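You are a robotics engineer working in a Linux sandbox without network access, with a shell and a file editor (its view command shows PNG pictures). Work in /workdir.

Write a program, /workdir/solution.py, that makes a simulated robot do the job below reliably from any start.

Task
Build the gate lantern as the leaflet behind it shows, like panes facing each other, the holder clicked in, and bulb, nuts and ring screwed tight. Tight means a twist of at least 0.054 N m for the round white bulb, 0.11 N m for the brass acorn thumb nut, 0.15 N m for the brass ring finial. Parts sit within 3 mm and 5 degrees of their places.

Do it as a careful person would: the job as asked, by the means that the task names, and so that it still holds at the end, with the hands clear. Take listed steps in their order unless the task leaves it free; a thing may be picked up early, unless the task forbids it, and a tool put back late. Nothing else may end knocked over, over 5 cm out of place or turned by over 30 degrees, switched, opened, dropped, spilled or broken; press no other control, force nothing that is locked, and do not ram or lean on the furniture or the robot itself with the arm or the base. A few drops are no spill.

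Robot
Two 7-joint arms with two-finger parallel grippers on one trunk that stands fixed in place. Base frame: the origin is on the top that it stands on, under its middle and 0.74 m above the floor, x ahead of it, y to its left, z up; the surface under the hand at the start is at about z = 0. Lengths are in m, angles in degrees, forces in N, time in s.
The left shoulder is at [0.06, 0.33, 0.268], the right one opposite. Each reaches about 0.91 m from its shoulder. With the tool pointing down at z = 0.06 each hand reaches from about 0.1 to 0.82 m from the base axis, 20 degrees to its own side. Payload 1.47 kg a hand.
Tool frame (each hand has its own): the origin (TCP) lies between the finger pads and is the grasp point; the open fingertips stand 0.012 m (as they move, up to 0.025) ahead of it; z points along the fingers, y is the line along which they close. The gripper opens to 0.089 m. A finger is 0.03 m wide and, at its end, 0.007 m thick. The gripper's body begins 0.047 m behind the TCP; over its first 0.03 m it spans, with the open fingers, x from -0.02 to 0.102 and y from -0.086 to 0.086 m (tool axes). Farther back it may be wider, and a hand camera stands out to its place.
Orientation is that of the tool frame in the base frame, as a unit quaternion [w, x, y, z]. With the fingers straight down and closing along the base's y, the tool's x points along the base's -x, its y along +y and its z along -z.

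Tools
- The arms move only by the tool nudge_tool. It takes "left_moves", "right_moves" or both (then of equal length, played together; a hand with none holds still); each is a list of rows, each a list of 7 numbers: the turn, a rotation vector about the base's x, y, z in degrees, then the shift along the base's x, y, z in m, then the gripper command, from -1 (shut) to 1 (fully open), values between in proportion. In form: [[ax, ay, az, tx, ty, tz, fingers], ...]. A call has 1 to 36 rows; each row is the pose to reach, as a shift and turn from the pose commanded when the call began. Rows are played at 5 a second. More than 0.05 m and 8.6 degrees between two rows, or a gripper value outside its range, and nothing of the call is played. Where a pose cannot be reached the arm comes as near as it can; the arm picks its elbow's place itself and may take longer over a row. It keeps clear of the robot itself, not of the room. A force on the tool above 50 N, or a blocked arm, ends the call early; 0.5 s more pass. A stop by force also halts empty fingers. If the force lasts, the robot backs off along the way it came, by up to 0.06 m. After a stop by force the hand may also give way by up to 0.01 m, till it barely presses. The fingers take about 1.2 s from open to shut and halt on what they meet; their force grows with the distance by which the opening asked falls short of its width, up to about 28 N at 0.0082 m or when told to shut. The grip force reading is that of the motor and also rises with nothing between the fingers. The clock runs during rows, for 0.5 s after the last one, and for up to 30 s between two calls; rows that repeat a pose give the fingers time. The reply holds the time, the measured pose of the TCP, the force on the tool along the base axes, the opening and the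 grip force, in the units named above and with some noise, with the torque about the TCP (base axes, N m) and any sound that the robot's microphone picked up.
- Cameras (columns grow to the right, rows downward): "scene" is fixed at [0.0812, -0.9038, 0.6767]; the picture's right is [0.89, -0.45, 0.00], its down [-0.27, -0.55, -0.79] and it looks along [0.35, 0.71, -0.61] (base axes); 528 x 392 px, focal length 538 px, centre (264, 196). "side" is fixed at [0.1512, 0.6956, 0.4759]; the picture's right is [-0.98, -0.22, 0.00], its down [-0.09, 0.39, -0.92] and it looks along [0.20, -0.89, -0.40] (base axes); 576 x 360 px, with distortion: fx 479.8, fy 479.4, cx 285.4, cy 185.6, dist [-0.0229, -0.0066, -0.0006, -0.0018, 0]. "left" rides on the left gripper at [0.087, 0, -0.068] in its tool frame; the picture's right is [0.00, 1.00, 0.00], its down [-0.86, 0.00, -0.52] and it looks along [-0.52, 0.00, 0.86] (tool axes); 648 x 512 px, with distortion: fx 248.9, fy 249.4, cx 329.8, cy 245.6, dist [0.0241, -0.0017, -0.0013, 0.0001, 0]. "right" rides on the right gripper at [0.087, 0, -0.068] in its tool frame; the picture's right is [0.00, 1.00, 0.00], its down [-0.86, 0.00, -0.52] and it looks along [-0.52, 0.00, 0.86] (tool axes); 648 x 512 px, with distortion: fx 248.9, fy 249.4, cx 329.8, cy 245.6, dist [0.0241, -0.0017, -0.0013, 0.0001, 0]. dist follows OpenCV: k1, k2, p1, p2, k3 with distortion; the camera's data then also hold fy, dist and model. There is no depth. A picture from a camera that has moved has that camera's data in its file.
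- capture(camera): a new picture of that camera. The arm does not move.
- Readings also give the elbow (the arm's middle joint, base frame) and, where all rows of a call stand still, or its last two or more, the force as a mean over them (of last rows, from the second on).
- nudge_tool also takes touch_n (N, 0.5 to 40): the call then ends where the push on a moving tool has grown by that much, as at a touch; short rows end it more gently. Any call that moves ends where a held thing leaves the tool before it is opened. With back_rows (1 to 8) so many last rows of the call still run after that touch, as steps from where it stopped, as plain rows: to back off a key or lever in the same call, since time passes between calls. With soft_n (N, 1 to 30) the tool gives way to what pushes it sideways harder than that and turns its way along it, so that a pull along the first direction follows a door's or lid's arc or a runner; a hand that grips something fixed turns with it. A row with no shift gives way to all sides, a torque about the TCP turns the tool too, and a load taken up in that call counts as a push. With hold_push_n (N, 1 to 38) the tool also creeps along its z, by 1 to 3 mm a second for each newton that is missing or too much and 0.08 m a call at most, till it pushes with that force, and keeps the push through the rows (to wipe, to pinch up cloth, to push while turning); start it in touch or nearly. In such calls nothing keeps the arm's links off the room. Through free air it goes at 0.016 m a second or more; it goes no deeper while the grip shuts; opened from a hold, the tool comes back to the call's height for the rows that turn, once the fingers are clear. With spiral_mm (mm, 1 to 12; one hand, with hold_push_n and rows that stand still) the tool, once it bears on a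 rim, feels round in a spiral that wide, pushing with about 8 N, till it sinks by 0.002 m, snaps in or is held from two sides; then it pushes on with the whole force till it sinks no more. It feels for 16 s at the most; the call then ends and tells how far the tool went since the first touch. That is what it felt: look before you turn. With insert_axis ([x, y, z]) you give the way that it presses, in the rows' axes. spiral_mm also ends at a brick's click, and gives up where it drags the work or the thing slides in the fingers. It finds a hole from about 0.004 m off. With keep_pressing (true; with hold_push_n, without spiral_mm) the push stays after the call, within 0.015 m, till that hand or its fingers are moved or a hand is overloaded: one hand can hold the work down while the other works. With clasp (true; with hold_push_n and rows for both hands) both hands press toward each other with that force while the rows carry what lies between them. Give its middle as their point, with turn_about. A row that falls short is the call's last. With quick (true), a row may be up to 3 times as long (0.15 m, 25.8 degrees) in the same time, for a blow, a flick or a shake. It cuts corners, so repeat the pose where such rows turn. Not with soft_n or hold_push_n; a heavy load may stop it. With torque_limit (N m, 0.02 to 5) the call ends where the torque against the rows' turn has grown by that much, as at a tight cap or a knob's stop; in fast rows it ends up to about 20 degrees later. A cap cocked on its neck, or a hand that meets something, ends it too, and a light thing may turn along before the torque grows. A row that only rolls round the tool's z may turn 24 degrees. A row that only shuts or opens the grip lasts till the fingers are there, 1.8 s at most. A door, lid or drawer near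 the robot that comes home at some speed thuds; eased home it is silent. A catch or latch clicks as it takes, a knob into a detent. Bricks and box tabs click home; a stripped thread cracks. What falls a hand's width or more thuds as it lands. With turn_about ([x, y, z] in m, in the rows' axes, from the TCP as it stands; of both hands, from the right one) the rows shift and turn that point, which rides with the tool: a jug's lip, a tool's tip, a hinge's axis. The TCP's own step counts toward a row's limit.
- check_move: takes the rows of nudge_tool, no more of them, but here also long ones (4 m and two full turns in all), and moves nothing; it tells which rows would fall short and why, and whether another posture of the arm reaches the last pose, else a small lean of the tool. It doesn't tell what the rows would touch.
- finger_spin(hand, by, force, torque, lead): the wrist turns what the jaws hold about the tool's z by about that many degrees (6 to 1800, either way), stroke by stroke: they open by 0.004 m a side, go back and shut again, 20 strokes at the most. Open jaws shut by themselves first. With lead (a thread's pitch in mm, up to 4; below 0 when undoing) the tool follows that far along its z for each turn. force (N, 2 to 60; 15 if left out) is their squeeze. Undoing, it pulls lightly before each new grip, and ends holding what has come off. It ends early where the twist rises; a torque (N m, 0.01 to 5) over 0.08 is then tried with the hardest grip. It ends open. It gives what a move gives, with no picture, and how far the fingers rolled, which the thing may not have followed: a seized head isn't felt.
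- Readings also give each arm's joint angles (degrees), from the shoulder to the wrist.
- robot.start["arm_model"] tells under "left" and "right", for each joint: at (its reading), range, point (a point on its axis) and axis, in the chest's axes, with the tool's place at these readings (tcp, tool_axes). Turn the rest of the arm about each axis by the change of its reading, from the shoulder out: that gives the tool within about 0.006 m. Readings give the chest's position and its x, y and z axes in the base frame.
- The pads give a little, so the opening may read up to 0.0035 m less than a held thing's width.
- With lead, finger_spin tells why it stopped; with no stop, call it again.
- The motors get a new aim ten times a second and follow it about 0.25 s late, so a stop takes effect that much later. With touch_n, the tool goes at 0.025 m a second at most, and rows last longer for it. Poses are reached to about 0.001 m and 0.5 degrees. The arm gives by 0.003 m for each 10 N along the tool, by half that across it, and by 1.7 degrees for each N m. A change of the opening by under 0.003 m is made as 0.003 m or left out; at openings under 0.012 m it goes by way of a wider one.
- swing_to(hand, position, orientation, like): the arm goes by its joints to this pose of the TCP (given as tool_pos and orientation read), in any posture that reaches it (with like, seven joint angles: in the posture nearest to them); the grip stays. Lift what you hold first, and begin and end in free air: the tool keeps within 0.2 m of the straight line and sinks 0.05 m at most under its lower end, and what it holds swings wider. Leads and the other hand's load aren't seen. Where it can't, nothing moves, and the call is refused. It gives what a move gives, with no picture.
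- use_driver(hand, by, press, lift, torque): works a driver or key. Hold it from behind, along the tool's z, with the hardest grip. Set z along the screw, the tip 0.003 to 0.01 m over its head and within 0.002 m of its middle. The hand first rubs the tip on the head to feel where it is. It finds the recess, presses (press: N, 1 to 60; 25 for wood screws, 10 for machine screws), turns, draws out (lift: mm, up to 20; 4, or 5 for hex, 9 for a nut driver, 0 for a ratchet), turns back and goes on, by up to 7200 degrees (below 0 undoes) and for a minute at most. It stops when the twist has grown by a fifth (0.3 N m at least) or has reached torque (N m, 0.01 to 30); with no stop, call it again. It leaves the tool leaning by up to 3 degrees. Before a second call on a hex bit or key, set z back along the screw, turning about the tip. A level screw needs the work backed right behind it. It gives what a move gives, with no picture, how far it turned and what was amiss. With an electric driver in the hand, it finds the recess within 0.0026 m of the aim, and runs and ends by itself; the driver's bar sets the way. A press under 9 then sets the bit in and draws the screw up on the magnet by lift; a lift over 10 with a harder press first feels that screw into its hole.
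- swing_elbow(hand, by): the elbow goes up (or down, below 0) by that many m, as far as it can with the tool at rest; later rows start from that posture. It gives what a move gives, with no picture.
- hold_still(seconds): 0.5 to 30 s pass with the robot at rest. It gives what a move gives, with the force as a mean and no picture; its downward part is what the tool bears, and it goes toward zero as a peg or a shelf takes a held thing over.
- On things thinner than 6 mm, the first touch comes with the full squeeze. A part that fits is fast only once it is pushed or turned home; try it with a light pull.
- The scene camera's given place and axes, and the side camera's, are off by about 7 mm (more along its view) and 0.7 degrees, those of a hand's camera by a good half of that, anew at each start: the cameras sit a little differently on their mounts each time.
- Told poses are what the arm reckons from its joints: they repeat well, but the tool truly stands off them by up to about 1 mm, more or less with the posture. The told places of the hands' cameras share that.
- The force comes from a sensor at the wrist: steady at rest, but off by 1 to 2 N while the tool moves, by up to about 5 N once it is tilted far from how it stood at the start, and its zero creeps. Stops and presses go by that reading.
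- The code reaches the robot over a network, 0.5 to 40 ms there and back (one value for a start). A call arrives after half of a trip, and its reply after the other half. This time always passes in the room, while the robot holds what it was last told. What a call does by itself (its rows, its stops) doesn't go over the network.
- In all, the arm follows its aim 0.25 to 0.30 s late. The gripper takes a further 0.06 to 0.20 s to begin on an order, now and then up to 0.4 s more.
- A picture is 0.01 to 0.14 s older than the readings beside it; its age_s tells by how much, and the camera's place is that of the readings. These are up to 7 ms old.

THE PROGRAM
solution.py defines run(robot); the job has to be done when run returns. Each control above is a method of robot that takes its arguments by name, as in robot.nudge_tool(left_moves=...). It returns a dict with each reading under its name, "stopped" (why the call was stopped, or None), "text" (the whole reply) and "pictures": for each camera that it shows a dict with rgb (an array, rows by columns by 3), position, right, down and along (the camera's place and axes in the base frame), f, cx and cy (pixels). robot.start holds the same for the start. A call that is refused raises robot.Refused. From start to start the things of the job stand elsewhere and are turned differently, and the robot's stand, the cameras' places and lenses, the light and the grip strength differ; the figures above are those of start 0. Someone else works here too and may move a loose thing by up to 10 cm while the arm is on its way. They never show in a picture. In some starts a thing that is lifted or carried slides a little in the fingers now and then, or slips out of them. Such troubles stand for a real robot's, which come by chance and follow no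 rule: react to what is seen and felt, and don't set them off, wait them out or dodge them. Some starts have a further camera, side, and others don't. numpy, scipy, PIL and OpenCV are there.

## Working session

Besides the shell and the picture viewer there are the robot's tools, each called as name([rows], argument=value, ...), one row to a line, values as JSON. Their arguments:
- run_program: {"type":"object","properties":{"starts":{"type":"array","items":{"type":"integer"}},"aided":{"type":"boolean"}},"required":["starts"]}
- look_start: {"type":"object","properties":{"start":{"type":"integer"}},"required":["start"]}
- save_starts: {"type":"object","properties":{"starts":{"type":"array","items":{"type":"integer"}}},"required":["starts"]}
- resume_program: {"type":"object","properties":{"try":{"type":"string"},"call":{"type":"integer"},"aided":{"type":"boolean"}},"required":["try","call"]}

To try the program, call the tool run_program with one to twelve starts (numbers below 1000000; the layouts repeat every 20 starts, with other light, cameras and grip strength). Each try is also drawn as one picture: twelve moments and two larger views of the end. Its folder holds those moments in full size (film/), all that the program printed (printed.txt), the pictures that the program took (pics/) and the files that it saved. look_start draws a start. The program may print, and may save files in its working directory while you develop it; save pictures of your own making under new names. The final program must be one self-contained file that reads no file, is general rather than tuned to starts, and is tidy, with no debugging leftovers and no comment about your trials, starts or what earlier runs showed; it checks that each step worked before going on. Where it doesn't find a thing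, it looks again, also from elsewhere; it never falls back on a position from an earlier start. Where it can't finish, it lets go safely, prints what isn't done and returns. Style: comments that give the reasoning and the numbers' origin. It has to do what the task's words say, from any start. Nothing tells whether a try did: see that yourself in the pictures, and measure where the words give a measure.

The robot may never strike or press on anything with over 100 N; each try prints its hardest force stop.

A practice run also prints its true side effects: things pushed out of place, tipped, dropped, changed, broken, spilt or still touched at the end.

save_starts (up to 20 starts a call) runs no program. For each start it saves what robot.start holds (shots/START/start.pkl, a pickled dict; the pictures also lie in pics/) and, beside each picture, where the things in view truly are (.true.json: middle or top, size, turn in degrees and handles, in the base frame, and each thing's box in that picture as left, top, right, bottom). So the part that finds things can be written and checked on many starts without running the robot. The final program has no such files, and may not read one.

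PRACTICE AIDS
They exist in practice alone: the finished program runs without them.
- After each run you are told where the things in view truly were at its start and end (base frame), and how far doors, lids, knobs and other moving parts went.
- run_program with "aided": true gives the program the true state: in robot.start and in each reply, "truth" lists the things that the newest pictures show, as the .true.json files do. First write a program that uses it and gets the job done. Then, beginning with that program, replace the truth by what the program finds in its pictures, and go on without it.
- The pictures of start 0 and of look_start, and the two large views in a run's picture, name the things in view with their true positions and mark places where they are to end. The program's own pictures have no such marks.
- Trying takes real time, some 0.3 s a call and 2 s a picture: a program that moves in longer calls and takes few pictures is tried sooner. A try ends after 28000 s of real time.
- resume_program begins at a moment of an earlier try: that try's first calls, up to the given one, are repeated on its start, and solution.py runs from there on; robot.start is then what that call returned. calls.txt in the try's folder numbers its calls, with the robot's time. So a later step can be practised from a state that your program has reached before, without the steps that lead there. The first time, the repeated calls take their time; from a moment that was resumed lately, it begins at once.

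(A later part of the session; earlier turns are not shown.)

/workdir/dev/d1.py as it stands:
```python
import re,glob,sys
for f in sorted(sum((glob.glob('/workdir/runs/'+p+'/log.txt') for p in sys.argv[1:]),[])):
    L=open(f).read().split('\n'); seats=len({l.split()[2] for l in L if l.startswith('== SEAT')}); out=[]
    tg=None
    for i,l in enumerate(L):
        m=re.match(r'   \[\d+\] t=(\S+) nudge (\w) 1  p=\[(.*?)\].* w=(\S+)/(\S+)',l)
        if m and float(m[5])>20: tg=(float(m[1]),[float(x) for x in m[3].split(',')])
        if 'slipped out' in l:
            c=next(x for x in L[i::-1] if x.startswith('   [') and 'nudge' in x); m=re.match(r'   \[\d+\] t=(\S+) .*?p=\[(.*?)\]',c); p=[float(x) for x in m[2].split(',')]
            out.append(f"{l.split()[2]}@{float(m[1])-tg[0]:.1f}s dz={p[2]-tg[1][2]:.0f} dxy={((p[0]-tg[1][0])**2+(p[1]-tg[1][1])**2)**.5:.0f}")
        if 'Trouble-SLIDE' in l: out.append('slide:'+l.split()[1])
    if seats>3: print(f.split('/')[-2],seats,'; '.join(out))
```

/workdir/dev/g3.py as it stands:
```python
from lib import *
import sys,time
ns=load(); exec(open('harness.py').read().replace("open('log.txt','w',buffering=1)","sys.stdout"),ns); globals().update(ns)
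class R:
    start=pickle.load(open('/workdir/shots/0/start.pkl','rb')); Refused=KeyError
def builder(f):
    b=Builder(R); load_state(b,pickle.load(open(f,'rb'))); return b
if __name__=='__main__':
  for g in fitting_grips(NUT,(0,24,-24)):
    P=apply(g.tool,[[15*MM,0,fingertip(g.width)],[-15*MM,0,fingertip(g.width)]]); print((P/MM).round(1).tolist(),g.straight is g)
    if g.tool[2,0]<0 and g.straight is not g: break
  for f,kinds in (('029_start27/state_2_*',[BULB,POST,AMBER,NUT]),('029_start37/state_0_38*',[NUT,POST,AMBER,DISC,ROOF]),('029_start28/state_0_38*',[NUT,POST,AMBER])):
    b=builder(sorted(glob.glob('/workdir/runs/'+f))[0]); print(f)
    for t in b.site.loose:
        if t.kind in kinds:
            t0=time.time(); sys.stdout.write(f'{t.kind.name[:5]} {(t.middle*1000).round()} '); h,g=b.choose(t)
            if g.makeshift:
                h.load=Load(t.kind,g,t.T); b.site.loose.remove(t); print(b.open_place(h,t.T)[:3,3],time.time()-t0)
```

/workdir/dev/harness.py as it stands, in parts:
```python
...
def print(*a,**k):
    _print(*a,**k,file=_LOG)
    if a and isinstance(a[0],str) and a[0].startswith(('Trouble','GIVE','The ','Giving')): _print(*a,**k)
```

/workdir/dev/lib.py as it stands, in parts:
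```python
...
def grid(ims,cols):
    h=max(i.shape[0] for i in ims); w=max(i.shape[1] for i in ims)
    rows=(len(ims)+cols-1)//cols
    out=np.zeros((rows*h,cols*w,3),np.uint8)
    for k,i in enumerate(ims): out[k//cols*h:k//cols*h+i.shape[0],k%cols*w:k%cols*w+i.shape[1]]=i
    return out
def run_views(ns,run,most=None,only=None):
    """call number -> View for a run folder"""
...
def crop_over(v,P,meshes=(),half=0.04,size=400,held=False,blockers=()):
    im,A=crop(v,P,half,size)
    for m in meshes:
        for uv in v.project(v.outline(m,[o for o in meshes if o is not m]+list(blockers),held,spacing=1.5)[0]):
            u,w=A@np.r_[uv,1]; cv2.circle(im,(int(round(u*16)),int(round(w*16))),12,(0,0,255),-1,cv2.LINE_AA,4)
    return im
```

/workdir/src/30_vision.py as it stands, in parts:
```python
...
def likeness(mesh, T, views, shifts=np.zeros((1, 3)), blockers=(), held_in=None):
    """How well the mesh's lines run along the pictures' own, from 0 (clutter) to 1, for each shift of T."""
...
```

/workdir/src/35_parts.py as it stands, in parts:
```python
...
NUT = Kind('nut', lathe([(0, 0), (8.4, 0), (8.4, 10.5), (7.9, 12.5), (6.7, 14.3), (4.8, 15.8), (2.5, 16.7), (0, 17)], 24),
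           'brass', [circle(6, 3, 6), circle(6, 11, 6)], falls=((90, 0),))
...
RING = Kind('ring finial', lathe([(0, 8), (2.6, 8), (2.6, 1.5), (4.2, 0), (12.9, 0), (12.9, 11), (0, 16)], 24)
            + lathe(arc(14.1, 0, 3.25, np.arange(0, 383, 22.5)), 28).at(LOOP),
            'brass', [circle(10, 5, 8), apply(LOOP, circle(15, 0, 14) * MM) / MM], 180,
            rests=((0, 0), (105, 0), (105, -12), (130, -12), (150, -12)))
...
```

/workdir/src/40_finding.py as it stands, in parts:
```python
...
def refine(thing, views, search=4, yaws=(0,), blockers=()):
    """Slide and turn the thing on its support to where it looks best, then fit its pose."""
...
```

```bash
cd /workdir && sed -n '660,676p;716,724p;769,776p;819,832p;871,885p' runs/043_start85/log.txt | cut -c1-260; echo; sed -n '750,762p;803,811p;904,910p' runs/043_start93/log.txt | cut -c1-260; sed -n '501,508p;560,570p' runs/043_start85/log.txt | cut -c1-260
```

```text
STATE 8_465 at call 465
== SEAT 8 amber pane
  grip right 3.1 2.5 0.08  80 10 [-15.1   0.    9. ] [-0.  0. -1.] [ 0. -0. -1.]
   [466] t=820.2 nudge r 7  p=[395.7, -89.2, 189.4] F=[0.1, 0.5, 0.1] Mz=-0.01 w=88.8/0.0 j=[78, -11, -40, 132, -8, 56, -86] ez=0.56 
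   [467] t=822.2 nudge r 7  p=[423.1, -85.5, 40.6] F=[-0.2, 0.4, 0.0] Mz=0.0 w=88.8/0.1 j=[73, 17, -38, 135, 20, 33, -94] ez=0.54 
   [468] capture right
  seen [-0.3  0.5 -0.9] [-0.5 -0.2  0.1] 0.72
  grip right 2.7 1.6 0.08  80 10 [-15.1   0.   12.1] [-0.  0. -1.] [-0.01  0.   -1.  ]
   [469] t=824.0 nudge r 3  p=[423.5, -86.1, 39.0] F=[0.2, 0.7, -0.1] Mz=0.0 w=88.8/0.1 j=[73, 18, -38, 135, 20, 33, -95] ez=0.54 
   [470] t=824.9 nudge r 2 {'touch_n': 4.0} p=[423.2, -86.4, 29.6] F=[-0.1, 0.8, -0.1] Mz=0.0 w=88.8/0.1 j=[72, 19, -36, 135, 22, 31, -96] ez=0.53 
   [471] t=826.3 nudge r 1  p=[424.6, -85.6, 33.2] F=[-0.8, -0.1, 7.3] Mz=-0.03 w=71.3/3.3 j=[72, 19, -37, 135, 21, 32, -96] ez=0.53 
Trouble: the fingers did not close on the amber pane.
   [472] t=828.7 nudge r 1  p=[424.8, -85.6, 33.7] F=[0.0, 0.2, -0.2] Mz=0.0 w=78.9/0.1 j=[72, 19, -37, 135, 21, 32, -96] ez=0.53 
   [473] t=829.8 nudge r 3  p=[422.9, -86.4, 59.9] F=[-0.3, 0.7, -0.4] Mz=0.0 w=78.9/0.0 j=[74, 14, -40, 135, 15, 35, -91] ez=0.54 
   [474] t=831.2 nudge r 4  p=[422.6, -86.7, 236.0] F=[-0.3, 0.2, 0.3] Mz=0.0 w=79.1/0.2 j=[76, -9, -40, 123, -6, 63, -75] ez=0.56 
   [475] t=834.0 swing r  {'position': [0.3, -0.47, 0.34], 'orientation': [0.0, 1.0, 0.0, 0.0], 'like': [-25, -40, 0, 139, 0, 81, -28]} p=[299.2, -469.9, 339.7] F=[0.1, 0.4, 0.1] Mz=-0.01 w=79.1/0.1 j=[-27, -40, -2, 133, -1, 87, -29] ez=0.53 
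   [476] t=836.2 nudge r 4  p=[399.6, -401.2, 259.9] F=[0.1, 0.4, -0.2] Mz=0.0 w=88.8/0.1 j=[-22, -25, 9, 136, 4, 70, -16] ez=0.56 
  grip right 2.3 1.9 0.08  80 10 [-15.1   0.    6.1] [ 0. -0. -1.] [-0.  0. -1.]
   [510] t=909.9 nudge r 3  p=[420.9, -81.3, 38.4] F=[0.4, 0.4, 0.0] Mz=-0.01 w=88.8/0.1 j=[75, 18, -39, 135, 21, 32, -94] ez=0.53 
   [511] t=910.8 nudge r 2 {'touch_n': 4.0} p=[420.7, -81.2, 29.9] F=[0.1, 0.5, 0.0] Mz=0.0 w=88.8/0.0 j=[74, 19, -38, 135, 22, 31, -95] ez=0.53 
   [512] t=912.0 nudge r 1  p=[421.9, -80.5, 33.1] F=[-0.4, 0.1, 6.6] Mz=-0.01 w=71.3/2.5 j=[74, 19, -38, 135, 22, 32, -95] ez=0.53 
Trouble: the fingers did not close on the amber pane.
   [513] t=913.4 nudge r 1  p=[421.8, -80.5, 33.4] F=[0.0, 0.7, -0.1] Mz=0.0 w=79.1/0.2 j=[74, 19, -38, 135, 22, 32, -95] ez=0.53 
   [514] t=914.5 nudge r 3  p=[421.0, -81.3, 59.7] F=[0.3, 0.4, 0.0] Mz=-0.01 w=79.1/0.1 j=[76, 14, -41, 135, 16, 35, -91] ez=0.54 
   [515] t=915.9 nudge r 4  p=[420.2, -81.6, 235.8] F=[0.4, 0.2, 0.2] Mz=-0.01 w=79.1/0.1 j=[78, -9, -41, 123, -6, 64, -74] ez=0.56 
   [516] t=918.8 swing r  {'position': [0.3, -0.47, 0.34], 'orientation': [0.0, 1.0, 0.0, 0.0], 'like': [-25, -40, 0, 139, 0, 81, -28]} p=[299.8, -470.7, 339.8] F=[0.2, 0.3, 0.0] Mz=0.0 w=79.1/0.0 j=[-28, -39, -2, 132, -1, 87, -29] ez=0.53 
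  grip right 5.4 2.0 0.08  80 7 [-15.1   0.1   9.1] [-0.  0. -1.] [-0.01  0.   -1.  ]
   [555] t=984.4 nudge r 3  p=[425.6, -82.4, 40.8] F=[0.0, 0.6, -0.3] Mz=0.0 w=86.0/0.1 j=[70, 17, -34, 134, 17, 33, -92] ez=0.53 
   [556] t=985.6 nudge r 3 {'touch_n': 4.0} p=[424.7, -82.6, 30.6] F=[0.2, 0.5, -0.2] Mz=0.0 w=86.0/0.1 j=[69, 19, -33, 134, 19, 32, -93] ez=0.53 
   [557] t=986.9 nudge r 1  p=[425.9, -81.6, 33.3] F=[-0.5, 0.3, 5.0] Mz=0.0 w=70.8/2.5 j=[69, 18, -33, 134, 19, 32, -93] ez=0.53 
Trouble: the fingers did not close on the amber pane.
   [558] t=988.5 nudge r 1  p=[426.2, -81.5, 33.6] F=[0.1, 0.3, -0.3] Mz=0.0 w=78.9/0.0 j=[69, 18, -33, 134, 19, 32, -93] ez=0.53 
   [559] t=989.7 nudge r 3  p=[424.7, -82.5, 59.8] F=[0.1, 0.5, -0.4] Mz=0.0 w=78.9/0.1 j=[71, 14, -36, 134, 13, 35, -89] ez=0.54 
   [560] t=991.0 nudge r 4  p=[424.6, -82.5, 236.0] F=[-0.1, 0.4, 0.2] Mz=0.0 w=78.9/0.0 j=[72, -7, -36, 122, -5, 64, -76] ez=0.56 
  grip right 0.7 0.9 0.1  -94 4 [-15.1  -0.   32.9] [-0.  0. -1.] [ 0.01  0.   -1.  ]
   [597] t=1070.3 nudge r 3  p=[445.4, -125.5, 39.6] F=[-0.3, 0.5, 0.0] Mz=-0.02 w=82.8/0.0 j=[49, 14, -20, 136, 9, 31, 87] ez=0.54 
   [598] t=1071.5 nudge r 3 {'touch_n': 4.0} p=[446.0, -125.7, 29.2] F=[0.0, 0.3, -0.1] Mz=-0.01 w=82.8/0.0 j=[48, 16, -20, 136, 11, 30, 86] ez=0.54 
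   [599] t=1072.6 nudge r 1  p=[447.4, -124.5, 33.2] F=[-0.9, -0.2, 8.5] Mz=-0.01 w=70.8/3.2 j=[48, 16, -20, 135, 10, 30, 87] ez=0.54 
Trouble: the fingers did not close on the amber pane.
   [600] t=1074.0 nudge r 1  p=[447.3, -124.5, 33.6] F=[0.0, 0.2, -0.4] Mz=-0.01 w=79.1/0.0 j=[48, 16, -20, 135, 10, 30, 87] ez=0.54 
   [601] t=1075.2 nudge r 3  p=[445.6, -125.9, 59.3] F=[-0.4, 0.5, -0.1] Mz=-0.01 w=79.1/0.0 j=[49, 11, -21, 136, 7, 34, 89] ez=0.55 
   [602] t=1076.5 nudge r 4  p=[444.3, -125.7, 234.8] F=[-0.3, 0.8, 0.1] Mz=-0.03 w=79.1/0.1 j=[49, -7, -20, 123, -3, 63, 97] ez=0.56 
Trouble: the right hand did not get to [ 0.447 -0.125  0.239]: None.
   [603] t=1077.5 nudge r 1  p=[444.5, -125.5, 235.1] F=[-0.1, 0.6, -0.2] Mz=-0.02 w=87.2/0.0 j=[49, -7, -20, 123, -3, 63, 97] ez=0.57 
   [604] t=1078.8 nudge r 4  p=[444.8, -126.4, 265.2] F=[0.2, 0.4, -0.5] Mz=-0.02 w=87.2/0.1 j=[49, -8, -20, 120, -3, 68, 97] ez=0.56 
   [605] t=1082.0 swing r  {'position': [0.3, -0.47, 0.34], 'orientation': [0.0, 1.0, 0.0, 0.0], 'like': [-25, -40, 0, 139, 0, 81, -28]} p=[300.7, -469.8, 340.4] F=[0.0, 0.5, -0.3] Mz=-0.02 w=87.2/0.1 j=[-28, -39, -2, 132, -1, 87, -29] ez=0.53 
   [606] t=1083.4 nudge r 4  p=[399.2, -399.5, 258.8] F=[0.3, 0.6, -0.5] Mz=-0.01 w=87.2/0.1 j=[-22, -26, 9, 136, 4, 69, -16] ez=0.56 
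   [607] capture right
  grip right 6.0 1.9 0.08  79 10 [-15.1   0.    6. ] [ 0. -0. -1.] [-0.  0. -1.]
   [640] t=1152.9 nudge r 3  p=[426.9, -78.1, 37.8] F=[0.0, 0.3, -0.3] Mz=-0.01 w=87.2/0.2 j=[73, 19, -38, 134, 21, 33, -95] ez=0.53 
   [641] t=1153.8 nudge r 2 {'touch_n': 4.0} p=[427.0, -77.9, 29.7] F=[0.0, 0.4, -0.3] Mz=-0.01 w=87.2/0.1 j=[72, 20, -36, 134, 23, 32, -96] ez=0.53 
   [642] t=1155.0 nudge r 1  p=[427.6, -77.2, 33.0] F=[-2.3, 0.4, 8.0] Mz=-0.09 w=71.5/3.9 j=[72, 20, -37, 133, 22, 32, -96] ez=0.53 
Trouble: the fingers did not close on the amber pane.
GIVE UP seven attempts at one step failed
   [643] t=1157.3 nudge r 1  p=[427.5, -77.4, 33.5] F=[-0.2, 0.2, -0.3] Mz=-0.01 w=79.1/0.0 j=[72, 20, -37, 133, 22, 33, -95] ez=0.53 
   [644] t=1158.5 nudge r 3  p=[427.0, -78.7, 59.4] F=[-0.2, 0.0, -0.1] Mz=-0.01 w=79.1/0.0 j=[74, 15, -40, 133, 17, 36, -91] ez=0.54 
   [645] t=1159.8 nudge r 4  p=[426.6, -79.5, 234.7] F=[-0.2, 0.2, -0.1] Mz=-0.02 w=79.1/0.1 j=[76, -7, -40, 122, -5, 63, -76] ez=0.56 

   [522] t=923.3 swing r  {'position': [0.3, -0.47, 0.34], 'orientation': [0.0, 1.0, 0.0, 0.0], 'like': [-25, -40, 0, 139, 0, 81, -28]} p=[299.8, -470.0, 339.5] F=[0.7, -0.4, 0.1] Mz=0.0 w=88.8/0.0 j=[-28, -40, -2, 133, -1, 87, -29] ez=0.53 
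   [523] t=926.4 nudge l 7  p=[441.4, 233.3, 223.2] F=[0.0, -0.3, 0.3] Mz=0.01 w=82.7/0.0 j=[-14, -16, 26, 132, 8, 62, -4] ez=0.56 
   [524] t=928.1 nudge l 6  p=[481.5, 164.8, 83.2] F=[0.2, -0.8, 0.6] Mz=0.0 w=82.7/0.0 j=[-9, 12, 30, 131, -9, 40, 12] ez=0.55 
   [525] capture left
  seen [-0.2  1.2  0. ] [-2.2  0.8  0.4] 0.92
  grip left 5.8 3.0 0.0  6 12 [-12.1   7.2   8.6] [-0. -0. -1.] [ 0.02 -0.01 -1.  ]
   [526] t=930.2 nudge l 3  p=[482.8, 166.4, 82.9] F=[0.0, -0.4, 0.5] Mz=0.02 w=82.7/0.0 j=[-9, 11, 30, 131, -9, 39, 13] ez=0.55 
   [527] t=932.2 nudge l 7 {'touch_n': 4.0} p=[482.6, 166.5, 50.2] F=[0.1, -0.3, 0.5] Mz=0.0 w=82.7/0.1 j=[-10, 17, 31, 132, -15, 34, 17] ez=0.54 
   [528] t=933.4 nudge l 1  p=[482.6, 166.3, 50.2] F=[0.2, -1.1, 0.8] Mz=0.02 w=60.8/0.0 j=[-10, 17, 31, 132, -15, 34, 17] ez=0.54 
Trouble: the fingers did not close on the opal pane.
   [529] t=934.6 nudge l 1  p=[482.6, 166.3, 50.1] F=[0.1, -0.3, 0.4] Mz=0.01 w=68.7/0.0 j=[-10, 17, 31, 132, -15, 34, 17] ez=0.54 
   [530] t=935.8 nudge l 3  p=[482.5, 166.5, 80.8] F=[0.1, -0.3, 0.3] Mz=0.0 w=68.7/0.0 j=[-11, 12, 33, 131, -10, 39, 14] ez=0.55 
   [531] t=937.2 nudge l 4  p=[482.0, 166.7, 239.4] F=[0.0, -0.3, 0.0] Mz=0.01 w=68.7/0.1 j=[-13, -5, 33, 120, 3, 64, 4] ez=0.56 
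  seen [ 1.3  1.1 -0.6] [-0.4 -0.4  0. ] 0.93
  grip left 6.0 3.0 0.0  15 12 [-10.5   6.2   0.9] [ 0.5  -0.05 -0.87] [-0.43  0.25 -0.87]
   [567] t=1010.7 nudge l 3  p=[450.0, 175.7, 112.4] F=[-0.7, -1.0, 0.6] Mz=0.12 w=82.0/0.2 j=[-34, -14, 64, 161, 19, -2, 8] ez=0.56 
   [568] t=1014.5 nudge l 16 {'touch_n': 4.0} p=[487.7, 171.4, 46.9] F=[-0.6, -1.0, 0.6] Mz=0.12 w=82.0/0.2 j=[-114, -17, 138, 154, -4, -15, 26] ez=0.54 
   [569] t=1015.7 nudge l 1  p=[487.7, 171.5, 46.9] F=[-0.6, -1.6, 0.8] Mz=0.15 w=60.8/0.1 j=[-114, -17, 138, 154, -4, -14, 26] ez=0.54 
Trouble: the fingers did not close on the opal pane.
   [570] t=1016.9 nudge l 1  p=[487.7, 171.5, 46.8] F=[-0.5, -1.1, 0.7] Mz=0.13 w=68.7/0.1 j=[-114, -17, 138, 154, -4, -15, 26] ez=0.54 
   [571] t=1018.1 nudge l 3  p=[473.6, 173.8, 73.1] F=[-0.4, -1.8, 0.8] Mz=0.14 w=69.2/0.5 j=[-92, -12, 118, 157, 3, -10, 20] ez=0.55 
   [572] t=1019.9 nudge l 5  p=[377.0, 183.6, 244.0] F=[-0.6, -1.2, 0.5] Mz=0.14 w=68.7/0.1 j=[-5, -55, 36, 161, 31, 40, 0] ez=0.47 
  grip left 6.0 3.0 0.0  17 12 [-11.6   6.7   0.7] [ 0.26 -0.02 -0.97] [-0.23  0.13 -0.96]
   [653] t=1169.4 nudge l 3  p=[475.4, 173.6, 101.5] F=[-0.1, -0.5, 0.5] Mz=0.05 w=82.0/0.1 j=[-28, 0, 49, 146, -12, 20, 28] ez=0.56 
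   [654] t=1172.4 nudge l 12 {'touch_n': 4.0} p=[489.3, 172.9, 48.0] F=[-0.1, -0.8, 0.4] Mz=0.05 w=82.0/0.1 j=[-19, 14, 36, 141, -43, 16, 51] ez=0.54 
   [655] t=1173.5 nudge l 1  p=[489.2, 172.8, 48.0] F=[-0.1, -1.3, 0.6] Mz=0.07 w=61.2/1.0 j=[-19, 14, 36, 141, -43, 16, 51] ez=0.54 
Trouble: the fingers did not close on the opal pane.
   [656] t=1174.7 nudge l 1  p=[489.2, 172.8, 47.9] F=[-0.2, -0.6, 0.3] Mz=0.05 w=69.2/0.0 j=[-19, 14, 36, 141, -43, 16, 51] ez=0.54 
   [657] t=1176.1 nudge l 4  p=[481.5, 173.6, 76.7] F=[0.0, -0.7, 0.4] Mz=0.04 w=69.2/0.0 j=[-25, 7, 44, 144, -28, 18, 40] ez=0.55 
  grip left 6.0 0.6 0.09  -82 10 [-15.1   0.   24.1] [ 0.  0. -1.] [ 0. -0.  1.]
   [345] t=603.8 nudge l 3  p=[260.9, 80.7, 37.9] F=[0.5, -0.1, 0.1] Mz=0.01 w=88.8/0.1 j=[26, -5, 26, 160, 5, 24, -86] ez=0.56 
   [346] t=604.8 nudge l 2 {'touch_n': 4.0} p=[261.3, 80.9, 28.4] F=[0.6, -0.1, -0.1] Mz=0.0 w=88.8/0.0 j=[25, -2, 27, 160, 3, 22, -84] ez=0.56 
   [347] t=606.5 nudge l 1  p=[261.4, 80.6, 29.9] F=[0.1, 0.3, 3.1] Mz=0.0 w=78.4/26.1 j=[25, -3, 27, 160, 3, 22, -85] ez=0.56 
   [348] t=607.5 nudge l 4  p=[261.0, 81.2, 53.5] F=[0.6, -0.2, -0.1] Mz=0.0 w=69.7/0.1 j=[27, -8, 26, 160, 8, 28, -89] ez=0.56 stopped in row 4: the held thing left the tool; the commanded pose is now the measured one
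Trouble-DROP amber pane tool [0.261 0.08  0.053] foot z 0.038
Trouble: the amber pane slipped out of the fingers.
   [349] t=608.5 nudge l 1  p=[261.0, 81.2, 53.6] F=[0.7, -0.4, 0.0] Mz=-0.01 w=78.4/0.0 j=[27, -8, 26, 160, 8, 28, -89] ez=0.56 
  grip left 6.0 0.6 0.18  97 10 [-15.1   0.   26.9] [-0. -0. -1.] [ 0. -0. -1.]
   [390] t=688.6 nudge l 3  p=[263.7, 74.4, 38.0] F=[0.7, -0.2, 0.2] Mz=0.0 w=88.8/0.1 j=[22, -3, 30, 158, 4, 25, 94] ez=0.56 
   [391] t=689.6 nudge l 2 {'touch_n': 4.0} p=[264.0, 74.6, 28.8] F=[0.8, -0.1, 0.1] Mz=0.0 w=88.8/0.0 j=[22, -1, 30, 158, 1, 23, 96] ez=0.56 
   [392] t=690.7 nudge l 1  p=[264.0, 74.6, 29.2] F=[0.6, 0.2, 1.3] Mz=0.01 w=79.1/22.1 j=[22, -1, 30, 158, 1, 23, 96] ez=0.56 
   [393] t=692.1 nudge l 4  p=[263.9, 73.7, 59.0] F=[0.8, -0.1, -0.2] Mz=0.0 w=79.1/22.3 j=[23, -8, 30, 158, 8, 30, 91] ez=0.56 
   [394] t=695.3 nudge l 9  p=[295.7, 47.6, 226.7] F=[0.5, -0.3, 0.4] Mz=-0.02 w=79.1/22.4 j=[27, -29, 16, 146, 24, 54, 89] ez=0.55 
   [395] t=697.4 nudge l 8  p=[360.1, -7.0, 278.8] F=[0.6, -1.0, 1.5] Mz=-0.09 w=79.1/22.8 j=[30, -22, 6, 142, 58, 46, 88] ez=0.56 
   [396] capture left
  load [-0.75 -0.11  0.25] [ 0.05 -0.22  0.24] [0.77 0.77] 0 0
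   [397] t=700.3 nudge r 11  p=[359.3, -89.0, 336.9] F=[1.1, 0.7, 0.1] Mz=0.13 w=35.2/0.0 j=[-10, -36, 19, 139, 58, 77, -9] ez=0.54 
   [398] capture right
```

```bash
cd /workdir && python dev/d1.py '0[34]*' 2>&1 | tail -25 | cut -c1-220; for s in 80 81; do echo "=== $s"; grep -n -E "Trouble|FELL|STATE|grip |seen|stock" runs/043_start$s/log.txt | tail -32 | sed -e "s/('\(top \|roof\|rain\)', [0-9.]*), //g" | cut -c1-200; done
```

```text
032_start59 19 
037_start49 11 post@1.5s dz=30 dxy=0; opal@2.4s dz=152 dxy=1
037_start54 19 slide:post
037_start56 19 
037_start60 19 post@1.6s dz=30 dxy=0; post@1.6s dz=30 dxy=0
037_start63 16 post@1.4s dz=30 dxy=1; slide:top
037_start66 19 
037_start67 19 
037_start72 19 slide:post
042_start62 16 nut@3.0s dz=161 dxy=5
042_start68 19 
042_start69 19 
042_start70 5 post@2.6s dz=152 dxy=3
042_start71 19 slide:nut
042_start75 19 slide:amber; amber@5.8s dz=152 dxy=233; slide:amber
042_start77 19 ring@1.5s dz=30 dxy=0
042_start83 19 slide:opal; ring@3.9s dz=207 dxy=40
042_start86 19 
042_start92 19 slide:reflector; ring@11.2s dz=-84 dxy=83
043_start80 9 slide:post
043_start81 7 
043_start84 19 slide:lamp; opal@2.7s dz=-23 dxy=1
043_start85 9 slide:lamp; slide:post; amber@1.0s dz=24 dxy=1
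043_start87 16 
043_start93 11 
=== 80
366:  grip left 6.0 3.0 0.01  -46 12 [ 0.   0.  82.5] [-0. -0. -1.] [-0. -1.  0.]
367:  grip left 6.0 3.0 0.01  -46 12 [ 0.   0.  82.5] [-0. -0. -1.] [-0. -1.  0.]
370:  seen [-0.7 -0.1 -0. ] [-0.  -0.  -0.2] 0.78
371:  grip left 6.0 3.0 0.01  -46 12 [ 0.   0.  82.5] [-0. -0. -1.] [-0. -1.  0.]
393:STATE 8_262 at call 262
395:  grip left 6.0 3.0 0.03  -60 12 [ 0.   0.  82.5] [ 0. -0. -1.] [-0. -1.  0.]
398:  seen [-0.5 -0.5 -0. ] [-0.  -0.  -0.4] 0.81
399:  grip left 6.0 3.0 0.03  -61 12 [ 0.   0.  82.5] [ 0. -0. -1.] [-0. -1.  0.]
406:Trouble-FORCED amber pane at [363. -99. 208.] from lantern [14. 58.]
408:    FELL [([0.35, -0.11, 0.08], 0.0, 0), ([0.325, -0.045, 0.014], -89.0, 90)]
410:Trouble: dropped.
417:    FELL [([0.35, -0.11, 0.08], 0.0, 0), ([0.325, -0.045, 0.014], -89.0, 90)]
429:    FELL [([0.35, -0.11, 0.08], 0.0, 0), ([0.325, -0.045, 0.014], -89.0, 90)]
442:    FELL [([0.35, -0.11, 0.08], 0.0, 0), ([0.325, -0.045, 0.014], -89.0, 90)]
454:  stock [('opal', 0.68), ('opal', 0.74), ('nut', 0.76), ('nut', 0.68), ('nut', 0.72), ('nut', 0.71), ('ambe', 0.84, 'lying'), ('ring', 0.4, 'lying')]
455:STATE 8_310 at call 310
457:Trouble: there is no way to take hold of the amber pane.
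495:  stock [('opal', 0.82), ('opal', 0.7), ('nut', 0.78), ('nut', 0.72), ('nut', 0.72), ('nut', 0.76), ('ambe', 0.85, 'lying'), ('ring', 0.49, 'lying')]
496:STATE 8_346 at call 346
498:Trouble: there is no way to take hold of the amber pane.
540:  stock [('opal', 0.68), ('opal', 0.74), ('nut', 0.75), ('nut', 0.72), ('nut', 0.73), ('nut', 0.73), ('ambe', 0.84, 'lying'), ('ring', 0.45, 'lying')]
541:STATE 8_386 at call 386
543:Trouble: there is no way to take hold of the amber pane.
581:  stock [('opal', 0.82), ('opal', 0.71), ('nut', 0.78), ('nut', 0.72), ('nut', 0.73), ('nut', 0.75), ('ring', 0.48, 'lying'), ('ambe', 0.84, 'lying')]
582:STATE 8_422 at call 422
584:Trouble: there is no way to take hold of the amber pane.
626:  stock [('opal', 0.67), ('opal', 0.74), ('nut', 0.74), ('nut', 0.74), ('nut', 0.72), ('nut', 0.75), ('ambe', 0.83, 'lying'), ('ring', 0.42, 'lying')]
627:STATE 8_462 at call 462
629:Trouble: there is no way to take hold of the amber pane.
667:  stock [('opal', 0.82), ('opal', 0.71), ('nut', 0.8), ('nut', 0.75), ('nut', 0.72), ('nut', 0.76), ('ambe', 0.85, 'lying'), ('ring', 0.49, 'lying')]
668:STATE 8_498 at call 498
670:Trouble: there is no way to take hold of the amber pane.
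=== 81
452:  grip left 6.0 3.0 0.07  76 12 [-17.8  -2.5   7.8] [-0. -0. -1.] [ 0.07  0.01 -1.  ]
457:  seen [0.4 4.9 0.7] [ 1.7 -7.8 -0.7] 0.32
458:Trouble: the post is not where it was.
499:  stock [('ambe', 0.62), ('ambe', 0.64), ('opal', 0.69), ('opal', 0.69), ('ring', 0.54, 'lying'), ('nut', 0.65), ('nut', 0.64), ('nut', 0.64), ('nut', 0.64), ('post', 0.35, 'lying')]
500:STATE 6_360 at call 360
502:  grip left 6.0 2.4 0.07  76 12 [-17.4  -3.8   3.9] [-0. -0. -1.] [ 0.11  0.02 -0.99]
508:  seen [ 2.4 -4.3  0.7] [ 0.7  0.7 -0.1] 0.27
509:Trouble: the post is not where it was.
546:  stock [('ambe', 0.67), ('ambe', 0.64), ('opal', 0.67), ('opal', 0.66), ('ring', 0.54, 'lying'), ('nut', 0.68), ('nut', 0.64), ('nut', 0.64), ('nut', 0.64), ('post', 0.34, 'lying')]
547:STATE 6_400 at call 400
549:  grip left 6.0 3.0 0.04  68 12 [-16.6  -0.    2.1] [-0.02 -0.26 -0.97] [ 0.38  0.   -0.92]
555:  seen [ 7.5  4.7 -0.5] [-0.8 -3.2 -2. ] 0.24
556:Trouble: the post is not where it was.
597:  stock [('ambe', 0.64), ('ambe', 0.65), ('opal', 0.72), ('opal', 0.7), ('ring', 0.55, 'lying'), ('nut', 0.65), ('nut', 0.61), ('nut', 0.64), ('nut', 0.63), ('post', 0.34, 'lying')]
598:STATE 6_444 at call 444
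600:  grip left 6.0 3.0 0.07  77 12 [17.4  3.8  6.8] [ 0. -0. -1.] [-0.12 -0.03 -0.99]
606:  seen [-1.2  4.6  1.7] [  3.  -10.6  -0.3] 0.27
607:Trouble: the post is not where it was.
644:  stock [('ambe', 0.66), ('ambe', 0.63), ('opal', 0.68), ('opal', 0.67), ('ring', 0.54, 'lying'), ('nut', 0.66), ('nut', 0.61), ('nut', 0.64), ('nut', 0.64), ('post', 0.33, 'lying')]
645:STATE 6_484 at call 484
647:  grip left 6.0 3.0 0.25  -106 12 [-20.8   2.1  50.2] [-0.02 -0.26 -0.97] [-0.36  0.04 -0.93]
653:  seen [ 6.2 -0.   1.9] [-2.5 -4.6  2.8] 0.36
654:  grip left 6.0 3.0 0.22  -103 12 [-21.3   0.4  52.4] [-0.   -0.26 -0.97] [-0.33  0.01 -0.94]
658:Trouble: the fingers did not close on the post.
699:  stock [('ambe', 0.65), ('ambe', 0.64), ('opal', 0.73), ('opal', 0.7), ('ring', 0.53, 'lying'), ('nut', 0.67), ('nut', 0.61), ('nut', 0.63), ('nut', 0.66), ('post', 0.37, 'lying')]
700:STATE 6_531 at call 531
702:Trouble: there is no way to take hold of the post.
739:  stock [('ambe', 0.66), ('ambe', 0.64), ('opal', 0.69), ('opal', 0.68), ('ring', 0.52, 'lying'), ('nut', 0.68), ('nut', 0.63), ('nut', 0.62), ('nut', 0.62), ('post', 0.34, 'lying')]
740:STATE 6_566 at call 566
742:  grip left 6.0 0.4 0.1  -85 12 [-21.8   5.1  -4. ] [ 0.  0. -1.] [-0.09  0.02 -1.  ]
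748:  seen [ 0.8 -5.3  2.2] [-2.2 -5.3 -4.6] 0.31
749:Trouble: the post is not where it was.
```

```bash
cd /workdir && for s in 84 87; do echo "=== $s"; grep -n -E "Trouble|FELL|STATE|grip |seen|stock" runs/043_start$s/log.txt | tail -48 | sed -e "s/('\(top \|roof\|rain\)', [0-9.]*), //g" | cut -c1-200; done
```

```text
=== 84
1405:  grip right 6.0 3.0 0.92  -15 12 [ 0.   0.  63.8] [ 0. -0. -1.] [-0. -1.  0.]
1426:STATE 17_980 at call 980
1428:  grip right 6.0 3.0 0.01  3 12 [ 0.   0.  18.9] [-0.  0. -1.] [1. 0. 0.]
1432:  seen [-0.1 -0.2  0. ] [ 0.  0. -0.] 0.55
1433:  grip right 6.0 3.0 0.01  3 12 [ 0.   0.  18.9] [-0.  0. -1.] [1. 0. 0.]
1463:STATE 18_1003 at call 1003
1465:  grip right 6.0 3.0 0.0  -12 12 [-17.2  -2.3  -7.3] [-0. -0. -1.] [ 0.24  0.03 -0.97]
1469:  seen [ 1.4 -1.3  0.8] [ 1.8 -3.6 -0.3] 0.57
1470:  grip right 6.0 3.0 0.0  -13 12 [-16.8  -3.3  -8.1] [-0. -0. -1.] [ 0.28  0.05 -0.96]
1476:Trouble-FORCED ring finial at [ 406. -396.  163.] from lantern [  56. -343.]
1478:    FELL []
1480:Trouble: dropped.
1486:    FELL []
1499:    FELL []
1510:    FELL []
1526:  stock [('ring', 0.46, 'lying')]
1527:STATE 18_1054 at call 1054
1529:  grip right 6.0 1.8 0.01 makeshift -24 6 [-15.3 -17.6   3. ] [-0.38  0.32 -0.87] [ 0.31  0.4  -0.86]
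1535:  seen [-2.2  3.1 -0.1] [5.1 0.3 2.7] 0.6
1536:  grip right 6.0 1.0 0.06 makeshift -75 12 [ -9.4 -11.1  18.8] [ 0.  0. -1.] [-0.67  0.46 -0.58]
1540:  seen [ 2.3 -0.3 -0.5] [ 6.4 -0.7 -0.6] 0.61
1541:  grip right 6.0 1.3 0.06 makeshift -75 12 [ -8.6 -12.6  19.6] [ 0.  0. -1.] [-0.73  0.37 -0.58]
1544:Trouble: the fingers did not get round the ring finial.
1583:  stock []
1584:STATE 18_1101 at call 1101
1586:Trouble: no ring finial is in sight.
1629:  stock [('ring', 0.43, 'lying')]
1630:STATE 18_1142 at call 1142
1632:  grip right 6.0 0.8 0.06 makeshift -74 12 [-9.7 -8.6 17.2] [ 0.  0. -1.] [-0.55  0.59 -0.6 ]
1638:  seen [-0.7  5.3  0.1] [ 7.4 -3.1  2.2] 0.46
1639:Trouble: there is no way to take hold of the ring finial.
1678:  stock [('ring', 0.34, 'lying')]
1679:STATE 18_1184 at call 1184
1681:Trouble: there is no way to take hold of the ring finial.
1724:  stock []
1725:STATE 18_1225 at call 1225
1727:Trouble: no ring finial is in sight.
1766:  stock [('ring', 0.38, 'lying')]
1767:STATE 18_1262 at call 1262
1769:  grip right 6.0 1.2 0.0 makeshift -14 6 [-15.9 -19.8   7.9] [-0.22  0.13 -0.97] [ 0.29  0.18 -0.94]
1774:  seen [-2.6  2.2 -2.5] [9.2 2.4 0.9] 0.59
1775:  grip right 6.0 1.5 0.24 makeshift 105 12 [ -8.6 -11.5  18.8] [-0.  0. -1.] [ 0.7  -0.42  0.58]
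1780:  seen [ 2.1 -2.4  1.7] [-0.4 -4.6 -1.7] 0.54
1781:  grip right 6.0 3.0 0.01 makeshift -24 6 [-12.6 -20.7   2.3] [-0.38  0.32 -0.87] [ 0.22  0.46 -0.86]
1786:  seen [-1.8  2.1 -0.5] [-2.1  6.8  1.4] 0.61
1787:  grip right 6.0 1.7 0.24 makeshift 105 12 [ -9.6 -11.3  19. ] [-0.  0. -1.] [ 0.67 -0.45  0.58]
1792:  seen [ 1.5 -1.4  1.3] [ 2.3 -5.6 -2.6] 0.57
1793:Trouble: the pictures of the ring finial disagree.
=== 87
945:  grip right 6.0 2.5 0.57  23 12 [ 0.   0.  27.5] [ 0.  0. -1.] [0.5  0.87 0.  ]
950:  seen [ 1.  -0.3  0. ] [-0. -0.  0.] 0.71
951:  grip right 6.0 2.5 0.57  23 12 [ 0.   0.  27.5] [ 0.  0. -1.] [0.5  0.87 0.  ]
958:Trouble-FORCED nut at [ 255. -162.  181.] from lantern [ -94. -206.]
960:    FELL [([0.275, -0.142, 0.021], -92.0, 0), ([0.395, -0.002, 0.14], -88.0, 0)]
962:Trouble: dropped.
968:    FELL [([0.275, -0.142, 0.021], -92.0, 0), ([0.395, -0.002, 0.14], -88.0, 0)]
980:    FELL [([0.275, -0.142, 0.021], -92.0, 0), ([0.395, -0.002, 0.14], -88.0, 0)]
992:    FELL [([0.275, -0.142, 0.021], -92.0, 0), ([0.395, -0.002, 0.14], -88.0, 0)]
1001:  stock [('ring', 0.55, 'lying'), ('nut', 0.68), ('nut', 0.67)]
1002:STATE 14_684 at call 684
1004:  grip right 6.0 2.5 0.33  4 12 [ 0.   0.  27.5] [-0.  0. -1.] [0.71 0.71 0.  ]
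1005:  grip right 6.0 2.5 0.33  4 12 [ 0.   0.  27.5] [-0.  0. -1.] [0.71 0.71 0.  ]
1010:  seen [0.5 0.2 0. ] [-0. -0.  0.] 0.68
1011:  grip right 6.0 2.5 0.33  4 12 [ 0.   0.  27.5] [-0.  0. -1.] [0.71 0.71 0.  ]
1078:STATE 15_733 at call 733
1080:  grip right 6.0 2.5 0.08  -26 12 [ 0.   0.  27.5] [-0.  0. -1.] [0.97 0.26 0.  ]
1083:  seen [-4.9  0.1 -0. ] [-0. -0.  0.] 0.37
1084:  grip right 6.0 2.5 0.09  -27 12 [ 0.   0.  27.5] [-0.  0. -1.] [0.97 0.26 0.  ]
1091:Trouble-FORCED nut at [ 270. -144.  131.] from lantern [ -80. -188.]
1093:    FELL [([0.276, -0.142, 0.021], -72.0, 0), ([0.394, -0.002, 0.14], -87.0, 0)]
1095:Trouble: dropped.
1101:    FELL [([0.276, -0.142, 0.021], -72.0, 0), ([0.394, -0.002, 0.14], -87.0, 0)]
1114:    FELL [([0.276, -0.142, 0.021], -72.0, 0), ([0.394, -0.002, 0.14], -87.0, 0)]
1126:    FELL [([0.276, -0.142, 0.021], -72.0, 0), ([0.394, -0.002, 0.14], -87.0, 0)]
1138:  stock [('ring', 0.53, 'lying'), ('nut', 0.69)]
1139:STATE 15_780 at call 780
1141:  grip right 6.0 2.5 0.08  -26 12 [ 0.   0.  27.5] [-0.  0. -1.] [0.97 0.26 0.  ]
1146:  seen [-5.7  0.6  0. ] [-0. -0.  0.] 0.36
1147:  grip right 6.0 2.5 0.09  -27 12 [ 0.   0.  27.5] [-0.  0. -1.] [0.97 0.26 0.  ]
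1172:Trouble: the fingers did not close on the nut.
1208:  stock [('ring', 0.56, 'lying'), ('nut', 0.36)]
1209:STATE 15_834 at call 834
1211:  grip left 6.0 2.5 0.0  -8 12 [ 0.   0.  27.5] [-0. -0. -1.] [0.97 0.26 0.  ]
1215:  seen [-0.1 -0.1 -0. ] [-0.  0.  0.] -0.01
1216:Trouble: the nut is not where it was.
1256:  stock [('ring', 0.51, 'lying')]
1257:STATE 15_875 at call 875
1259:Trouble: no nut is in sight.
1295:  stock [('ring', 0.54, 'lying')]
1296:STATE 15_909 at call 909
1298:Trouble: no nut is in sight.
1338:  stock [('ring', 0.52, 'lying')]
1339:STATE 15_947 at call 947
1341:Trouble: no nut is in sight.
1377:  stock [('ring', 0.54, 'lying')]
1378:STATE 15_981 at call 981
1380:Trouble: no nut is in sight.
```

```bash
cd /workdir && sed -n '1139,1174p' runs/043_start87/log.txt | cut -c1-210; cd dev; cat > q1.py <<'EOF'
from g3 import *
run='043_start87'; b=builder(f'/workdir/runs/{run}/state_15_780.pkl'); s=b.site
t=[t for t in s.loose if t.kind is NUT][0]; print(t.T[:3,3])
V=run_views(ns,run,only=set(range(770,790))); print(list(V))
ims=[]
for n,v in V.items():
    if n>780:
        seen=refine(t,[v],5,(0,),[s.lantern.mesh]); print(n,seen.T[:3,3],seen.merit,likeness(NUT.mesh,t.T,[v]))
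        ims+=[crop_over(v,t.middle,[],0.03),crop_over(v,t.middle,[t.mesh],0.03),crop_over(v,t.middle,[seen.mesh],0.03)]
        break
run='043_start84'; b=builder(f'/workdir/runs/{run}/state_18_1054.pkl'); s=b.site
t=[t for t in s.loose if t.kind is RING][0]; print(t.T[:3,3],t.T[:3,:3].round(2))
V=run_views(ns,run,only=set(range(1054,1070))); print(list(V))
for n,v in list(V.items())[:2]:
    seen=refine(t,[v],5,(-4,-2,0,2,4),[s.lantern.mesh])
    ims+=[crop_over(v,t.middle,[],0.05),crop_over(v,t.middle,[t.mesh],0.05),crop_over(v,t.middle,[seen.mesh],0.05)]
cv2.imwrite('/workdir/v/q1.png',grid(ims,3))
EOF
PYTHONPATH=.:$PYTHONPATH python q1.py
```

```text
STATE 15_780 at call 780
== SEAT 15 nut
  grip right 6.0 2.5 0.08  -26 12 [ 0.   0.  27.5] [-0.  0. -1.] [0.97 0.26 0.  ]
   [781] t=1430.0 nudge l 2  p=[349.0, 45.2, 248.6] F=[0.6, -0.6, 0.0] Mz=0.01 w=88.9/0.1 j=[-37, -42, 65, 125, 38, 79, 102] ez=0.50 
   [782] t=1433.3 swing l  {'position': [0.3, 0.47, 0.34], 'orientation': [0.0, 1.0, 0.0, 0.0], 'like': [-25, -40, 0, 139, 0, 81, -28]} p=[300.0, 470.3, 340.2] F=[0.9, -0.4, 0.3] Mz=0.01 w=88.9/0.1 j=[-27, -39,
   [783] t=1436.3 nudge r 12  p=[274.0, -143.1, 66.0] F=[-1.4, 0.8, -0.1] Mz=0.0 w=49.7/0.1 j=[-10, -29, 59, 163, 40, 40, -2] ez=0.54 
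   [784] capture right
  seen [-5.7  0.6  0. ] [-0. -0.  0.] 0.36
  grip right 6.0 2.5 0.09  -27 12 [ 0.   0.  27.5] [-0.  0. -1.] [0.97 0.26 0.  ]
   [785] t=1438.8 nudge r 3  p=[269.0, -142.6, 63.9] F=[-0.9, 0.9, 0.1] Mz=-0.01 w=29.5/0.1 j=[-9, -29, 59, 164, 41, 40, -2] ez=0.54 
   [786] t=1440.4 nudge r 5 {'touch_n': 4.0} p=[268.2, -142.8, 39.5] F=[-1.2, 0.8, -0.1] Mz=0.0 w=29.5/0.0 j=[-13, -22, 64, 165, 41, 31, -2] ez=0.55 
   [787] t=1441.8 nudge r 1  p=[268.2, -142.9, 39.4] F=[-1.3, 1.0, 0.0] Mz=-0.01 w=16.9/25.4 j=[-13, -22, 64, 165, 41, 31, -2] ez=0.55 
   [788] t=1443.2 nudge r 4  p=[268.7, -141.9, 70.3] F=[-1.3, 0.9, -0.3] Mz=-0.02 w=16.9/25.0 j=[-7, -31, 57, 164, 41, 41, -2] ez=0.53 
  place score -909.0
   [789] t=1445.8 nudge r 10  p=[277.0, -84.1, 200.5] F=[-1.2, 0.7, -0.7] Mz=-0.01 w=16.9/25.2 j=[4, -35, 40, 146, 24, 64, -35] ez=0.53 
   [790] t=1448.3 nudge r 10  p=[290.9, 12.7, 200.2] F=[-1.2, 0.7, -0.3] Mz=-0.01 w=16.9/25.2 j=[15, -12, 39, 131, 9, 58, -92] ez=0.56 
   [791] t=1451.1 nudge r 10  p=[301.1, 90.1, 179.3] F=[-1.0, 1.1, -0.4] Mz=0.0 w=16.9/24.8 j=[20, 8, 42, 118, -6, 56, -139] ez=0.55 
   [792] capture right
  load [0.4  0.32 7.87] [-0.11  0.07  0.  ] [0.16 0.55] 0 8
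  lantern [349.37  44.36  12.39] [-0.01  0.04 -0.81] 0.57
   [793] t=1452.0 nudge r 1  p=[304.8, 90.8, 188.3] F=[-1.0, 0.8, -0.4] Mz=-0.01 w=16.9/25.3 j=[20, 7, 42, 117, -6, 58, -140] ez=0.55 
   [794] capture right
  load [ 0.23 -0.01 -0.08] [-0.01  0.04  0.  ] [0.43 0.48] 0 -1
  lantern [349.4   44.34  12.15] [-0.01  0.03 -0.68] 0.54
   [795] t=1453.0 nudge r 1  p=[303.8, 91.0, 188.2] F=[-1.1, 1.0, -0.5] Mz=-0.02 w=16.9/24.9 j=[20, 7, 42, 117, -6, 58, -140] ez=0.55 
   [796] t=1456.2 nudge r 13 {'touch_n': 3} p=[303.8, 90.9, 171.5] F=[-1.2, 1.0, -0.3] Mz=-0.01 w=16.9/24.7 j=[20, 9, 41, 119, -7, 55, -139] ez=0.55 
  peck [-0.1  0.1] short 4.7 entry 9.0
   [797] t=1457.8 nudge r 5  p=[303.2, 90.9, 170.8] F=[-1.0, 0.8, -0.2] Mz=-0.01 w=16.9/24.8 j=[24, 8, 38, 119, -6, 55, -100] ez=0.55 
  stroke 40 8 {} 4.0 [-1.   0.8 -0.2] [-0.13 -0.14 -0.01] False
   [798] t=1461.4 nudge r 15 {'torque_limit': 0.07} p=[303.4, 91.5, 170.5] F=[-1.3, 0.9, -0.4] Mz=-0.02 w=16.9/25.0 j=[40, 7, 21, 119, -3, 54, 138] ez=0.55 
  stroke 240 16 {'torque_limit': 0.07} 3.7 [-1.3  0.9 -0.4] [-0.14 -0.18 -0.02] False
   [799] t=1465.2 nudge r 14  p=[303.4, 91.0, 163.5] F=[-1.0, 0.6, -0.4] Mz=-0.01 w=25.9/0.1 j=[18, 10, 43, 120, -8, 54, -139] ez=0.55 
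   [800] t=1466.5 nudge r 1  p=[303.5, 91.0, 164.6] F=[-0.8, 0.2, 2.4] Mz=-0.01 w=0.0/19.0 j=[18, 10, 43, 119, -8, 54, -138] ez=0.55 
Trouble: the fingers did not close on the nut.
   [801] t=1468.1 nudge r 1  p=[303.4, 91.1, 163.7] F=[-1.1, 0.7, -0.2] Mz=-0.01 w=14.0/0.0 j=[19, 10, 43, 120, -9, 54, -138] ez=0.55 
   [802] t=1469.5 nudge r 4  p=[302.8, 90.4, 193.4] F=[-1.1, 0.8, -0.4] Mz=-0.02 w=14.0/0.0 j=[18, 7, 44, 117, -6, 58, -140] ez=0.56 
[ 0.27482479 -0.14325258  0.01200583]
[771, 774, 776, 778, 780, 784]
784 [ 0.26909371 -0.14262803  0.01200587] 0.36006269859311485 [0.32089897]
[ 0.44335825 -0.44283476  0.01149548] [[ 0.47 -0.4  -0.79]
 [ 0.59 -0.52  0.62]
 [-0.65 -0.76 -0.01]]
[1054, 1059, 1062]
```

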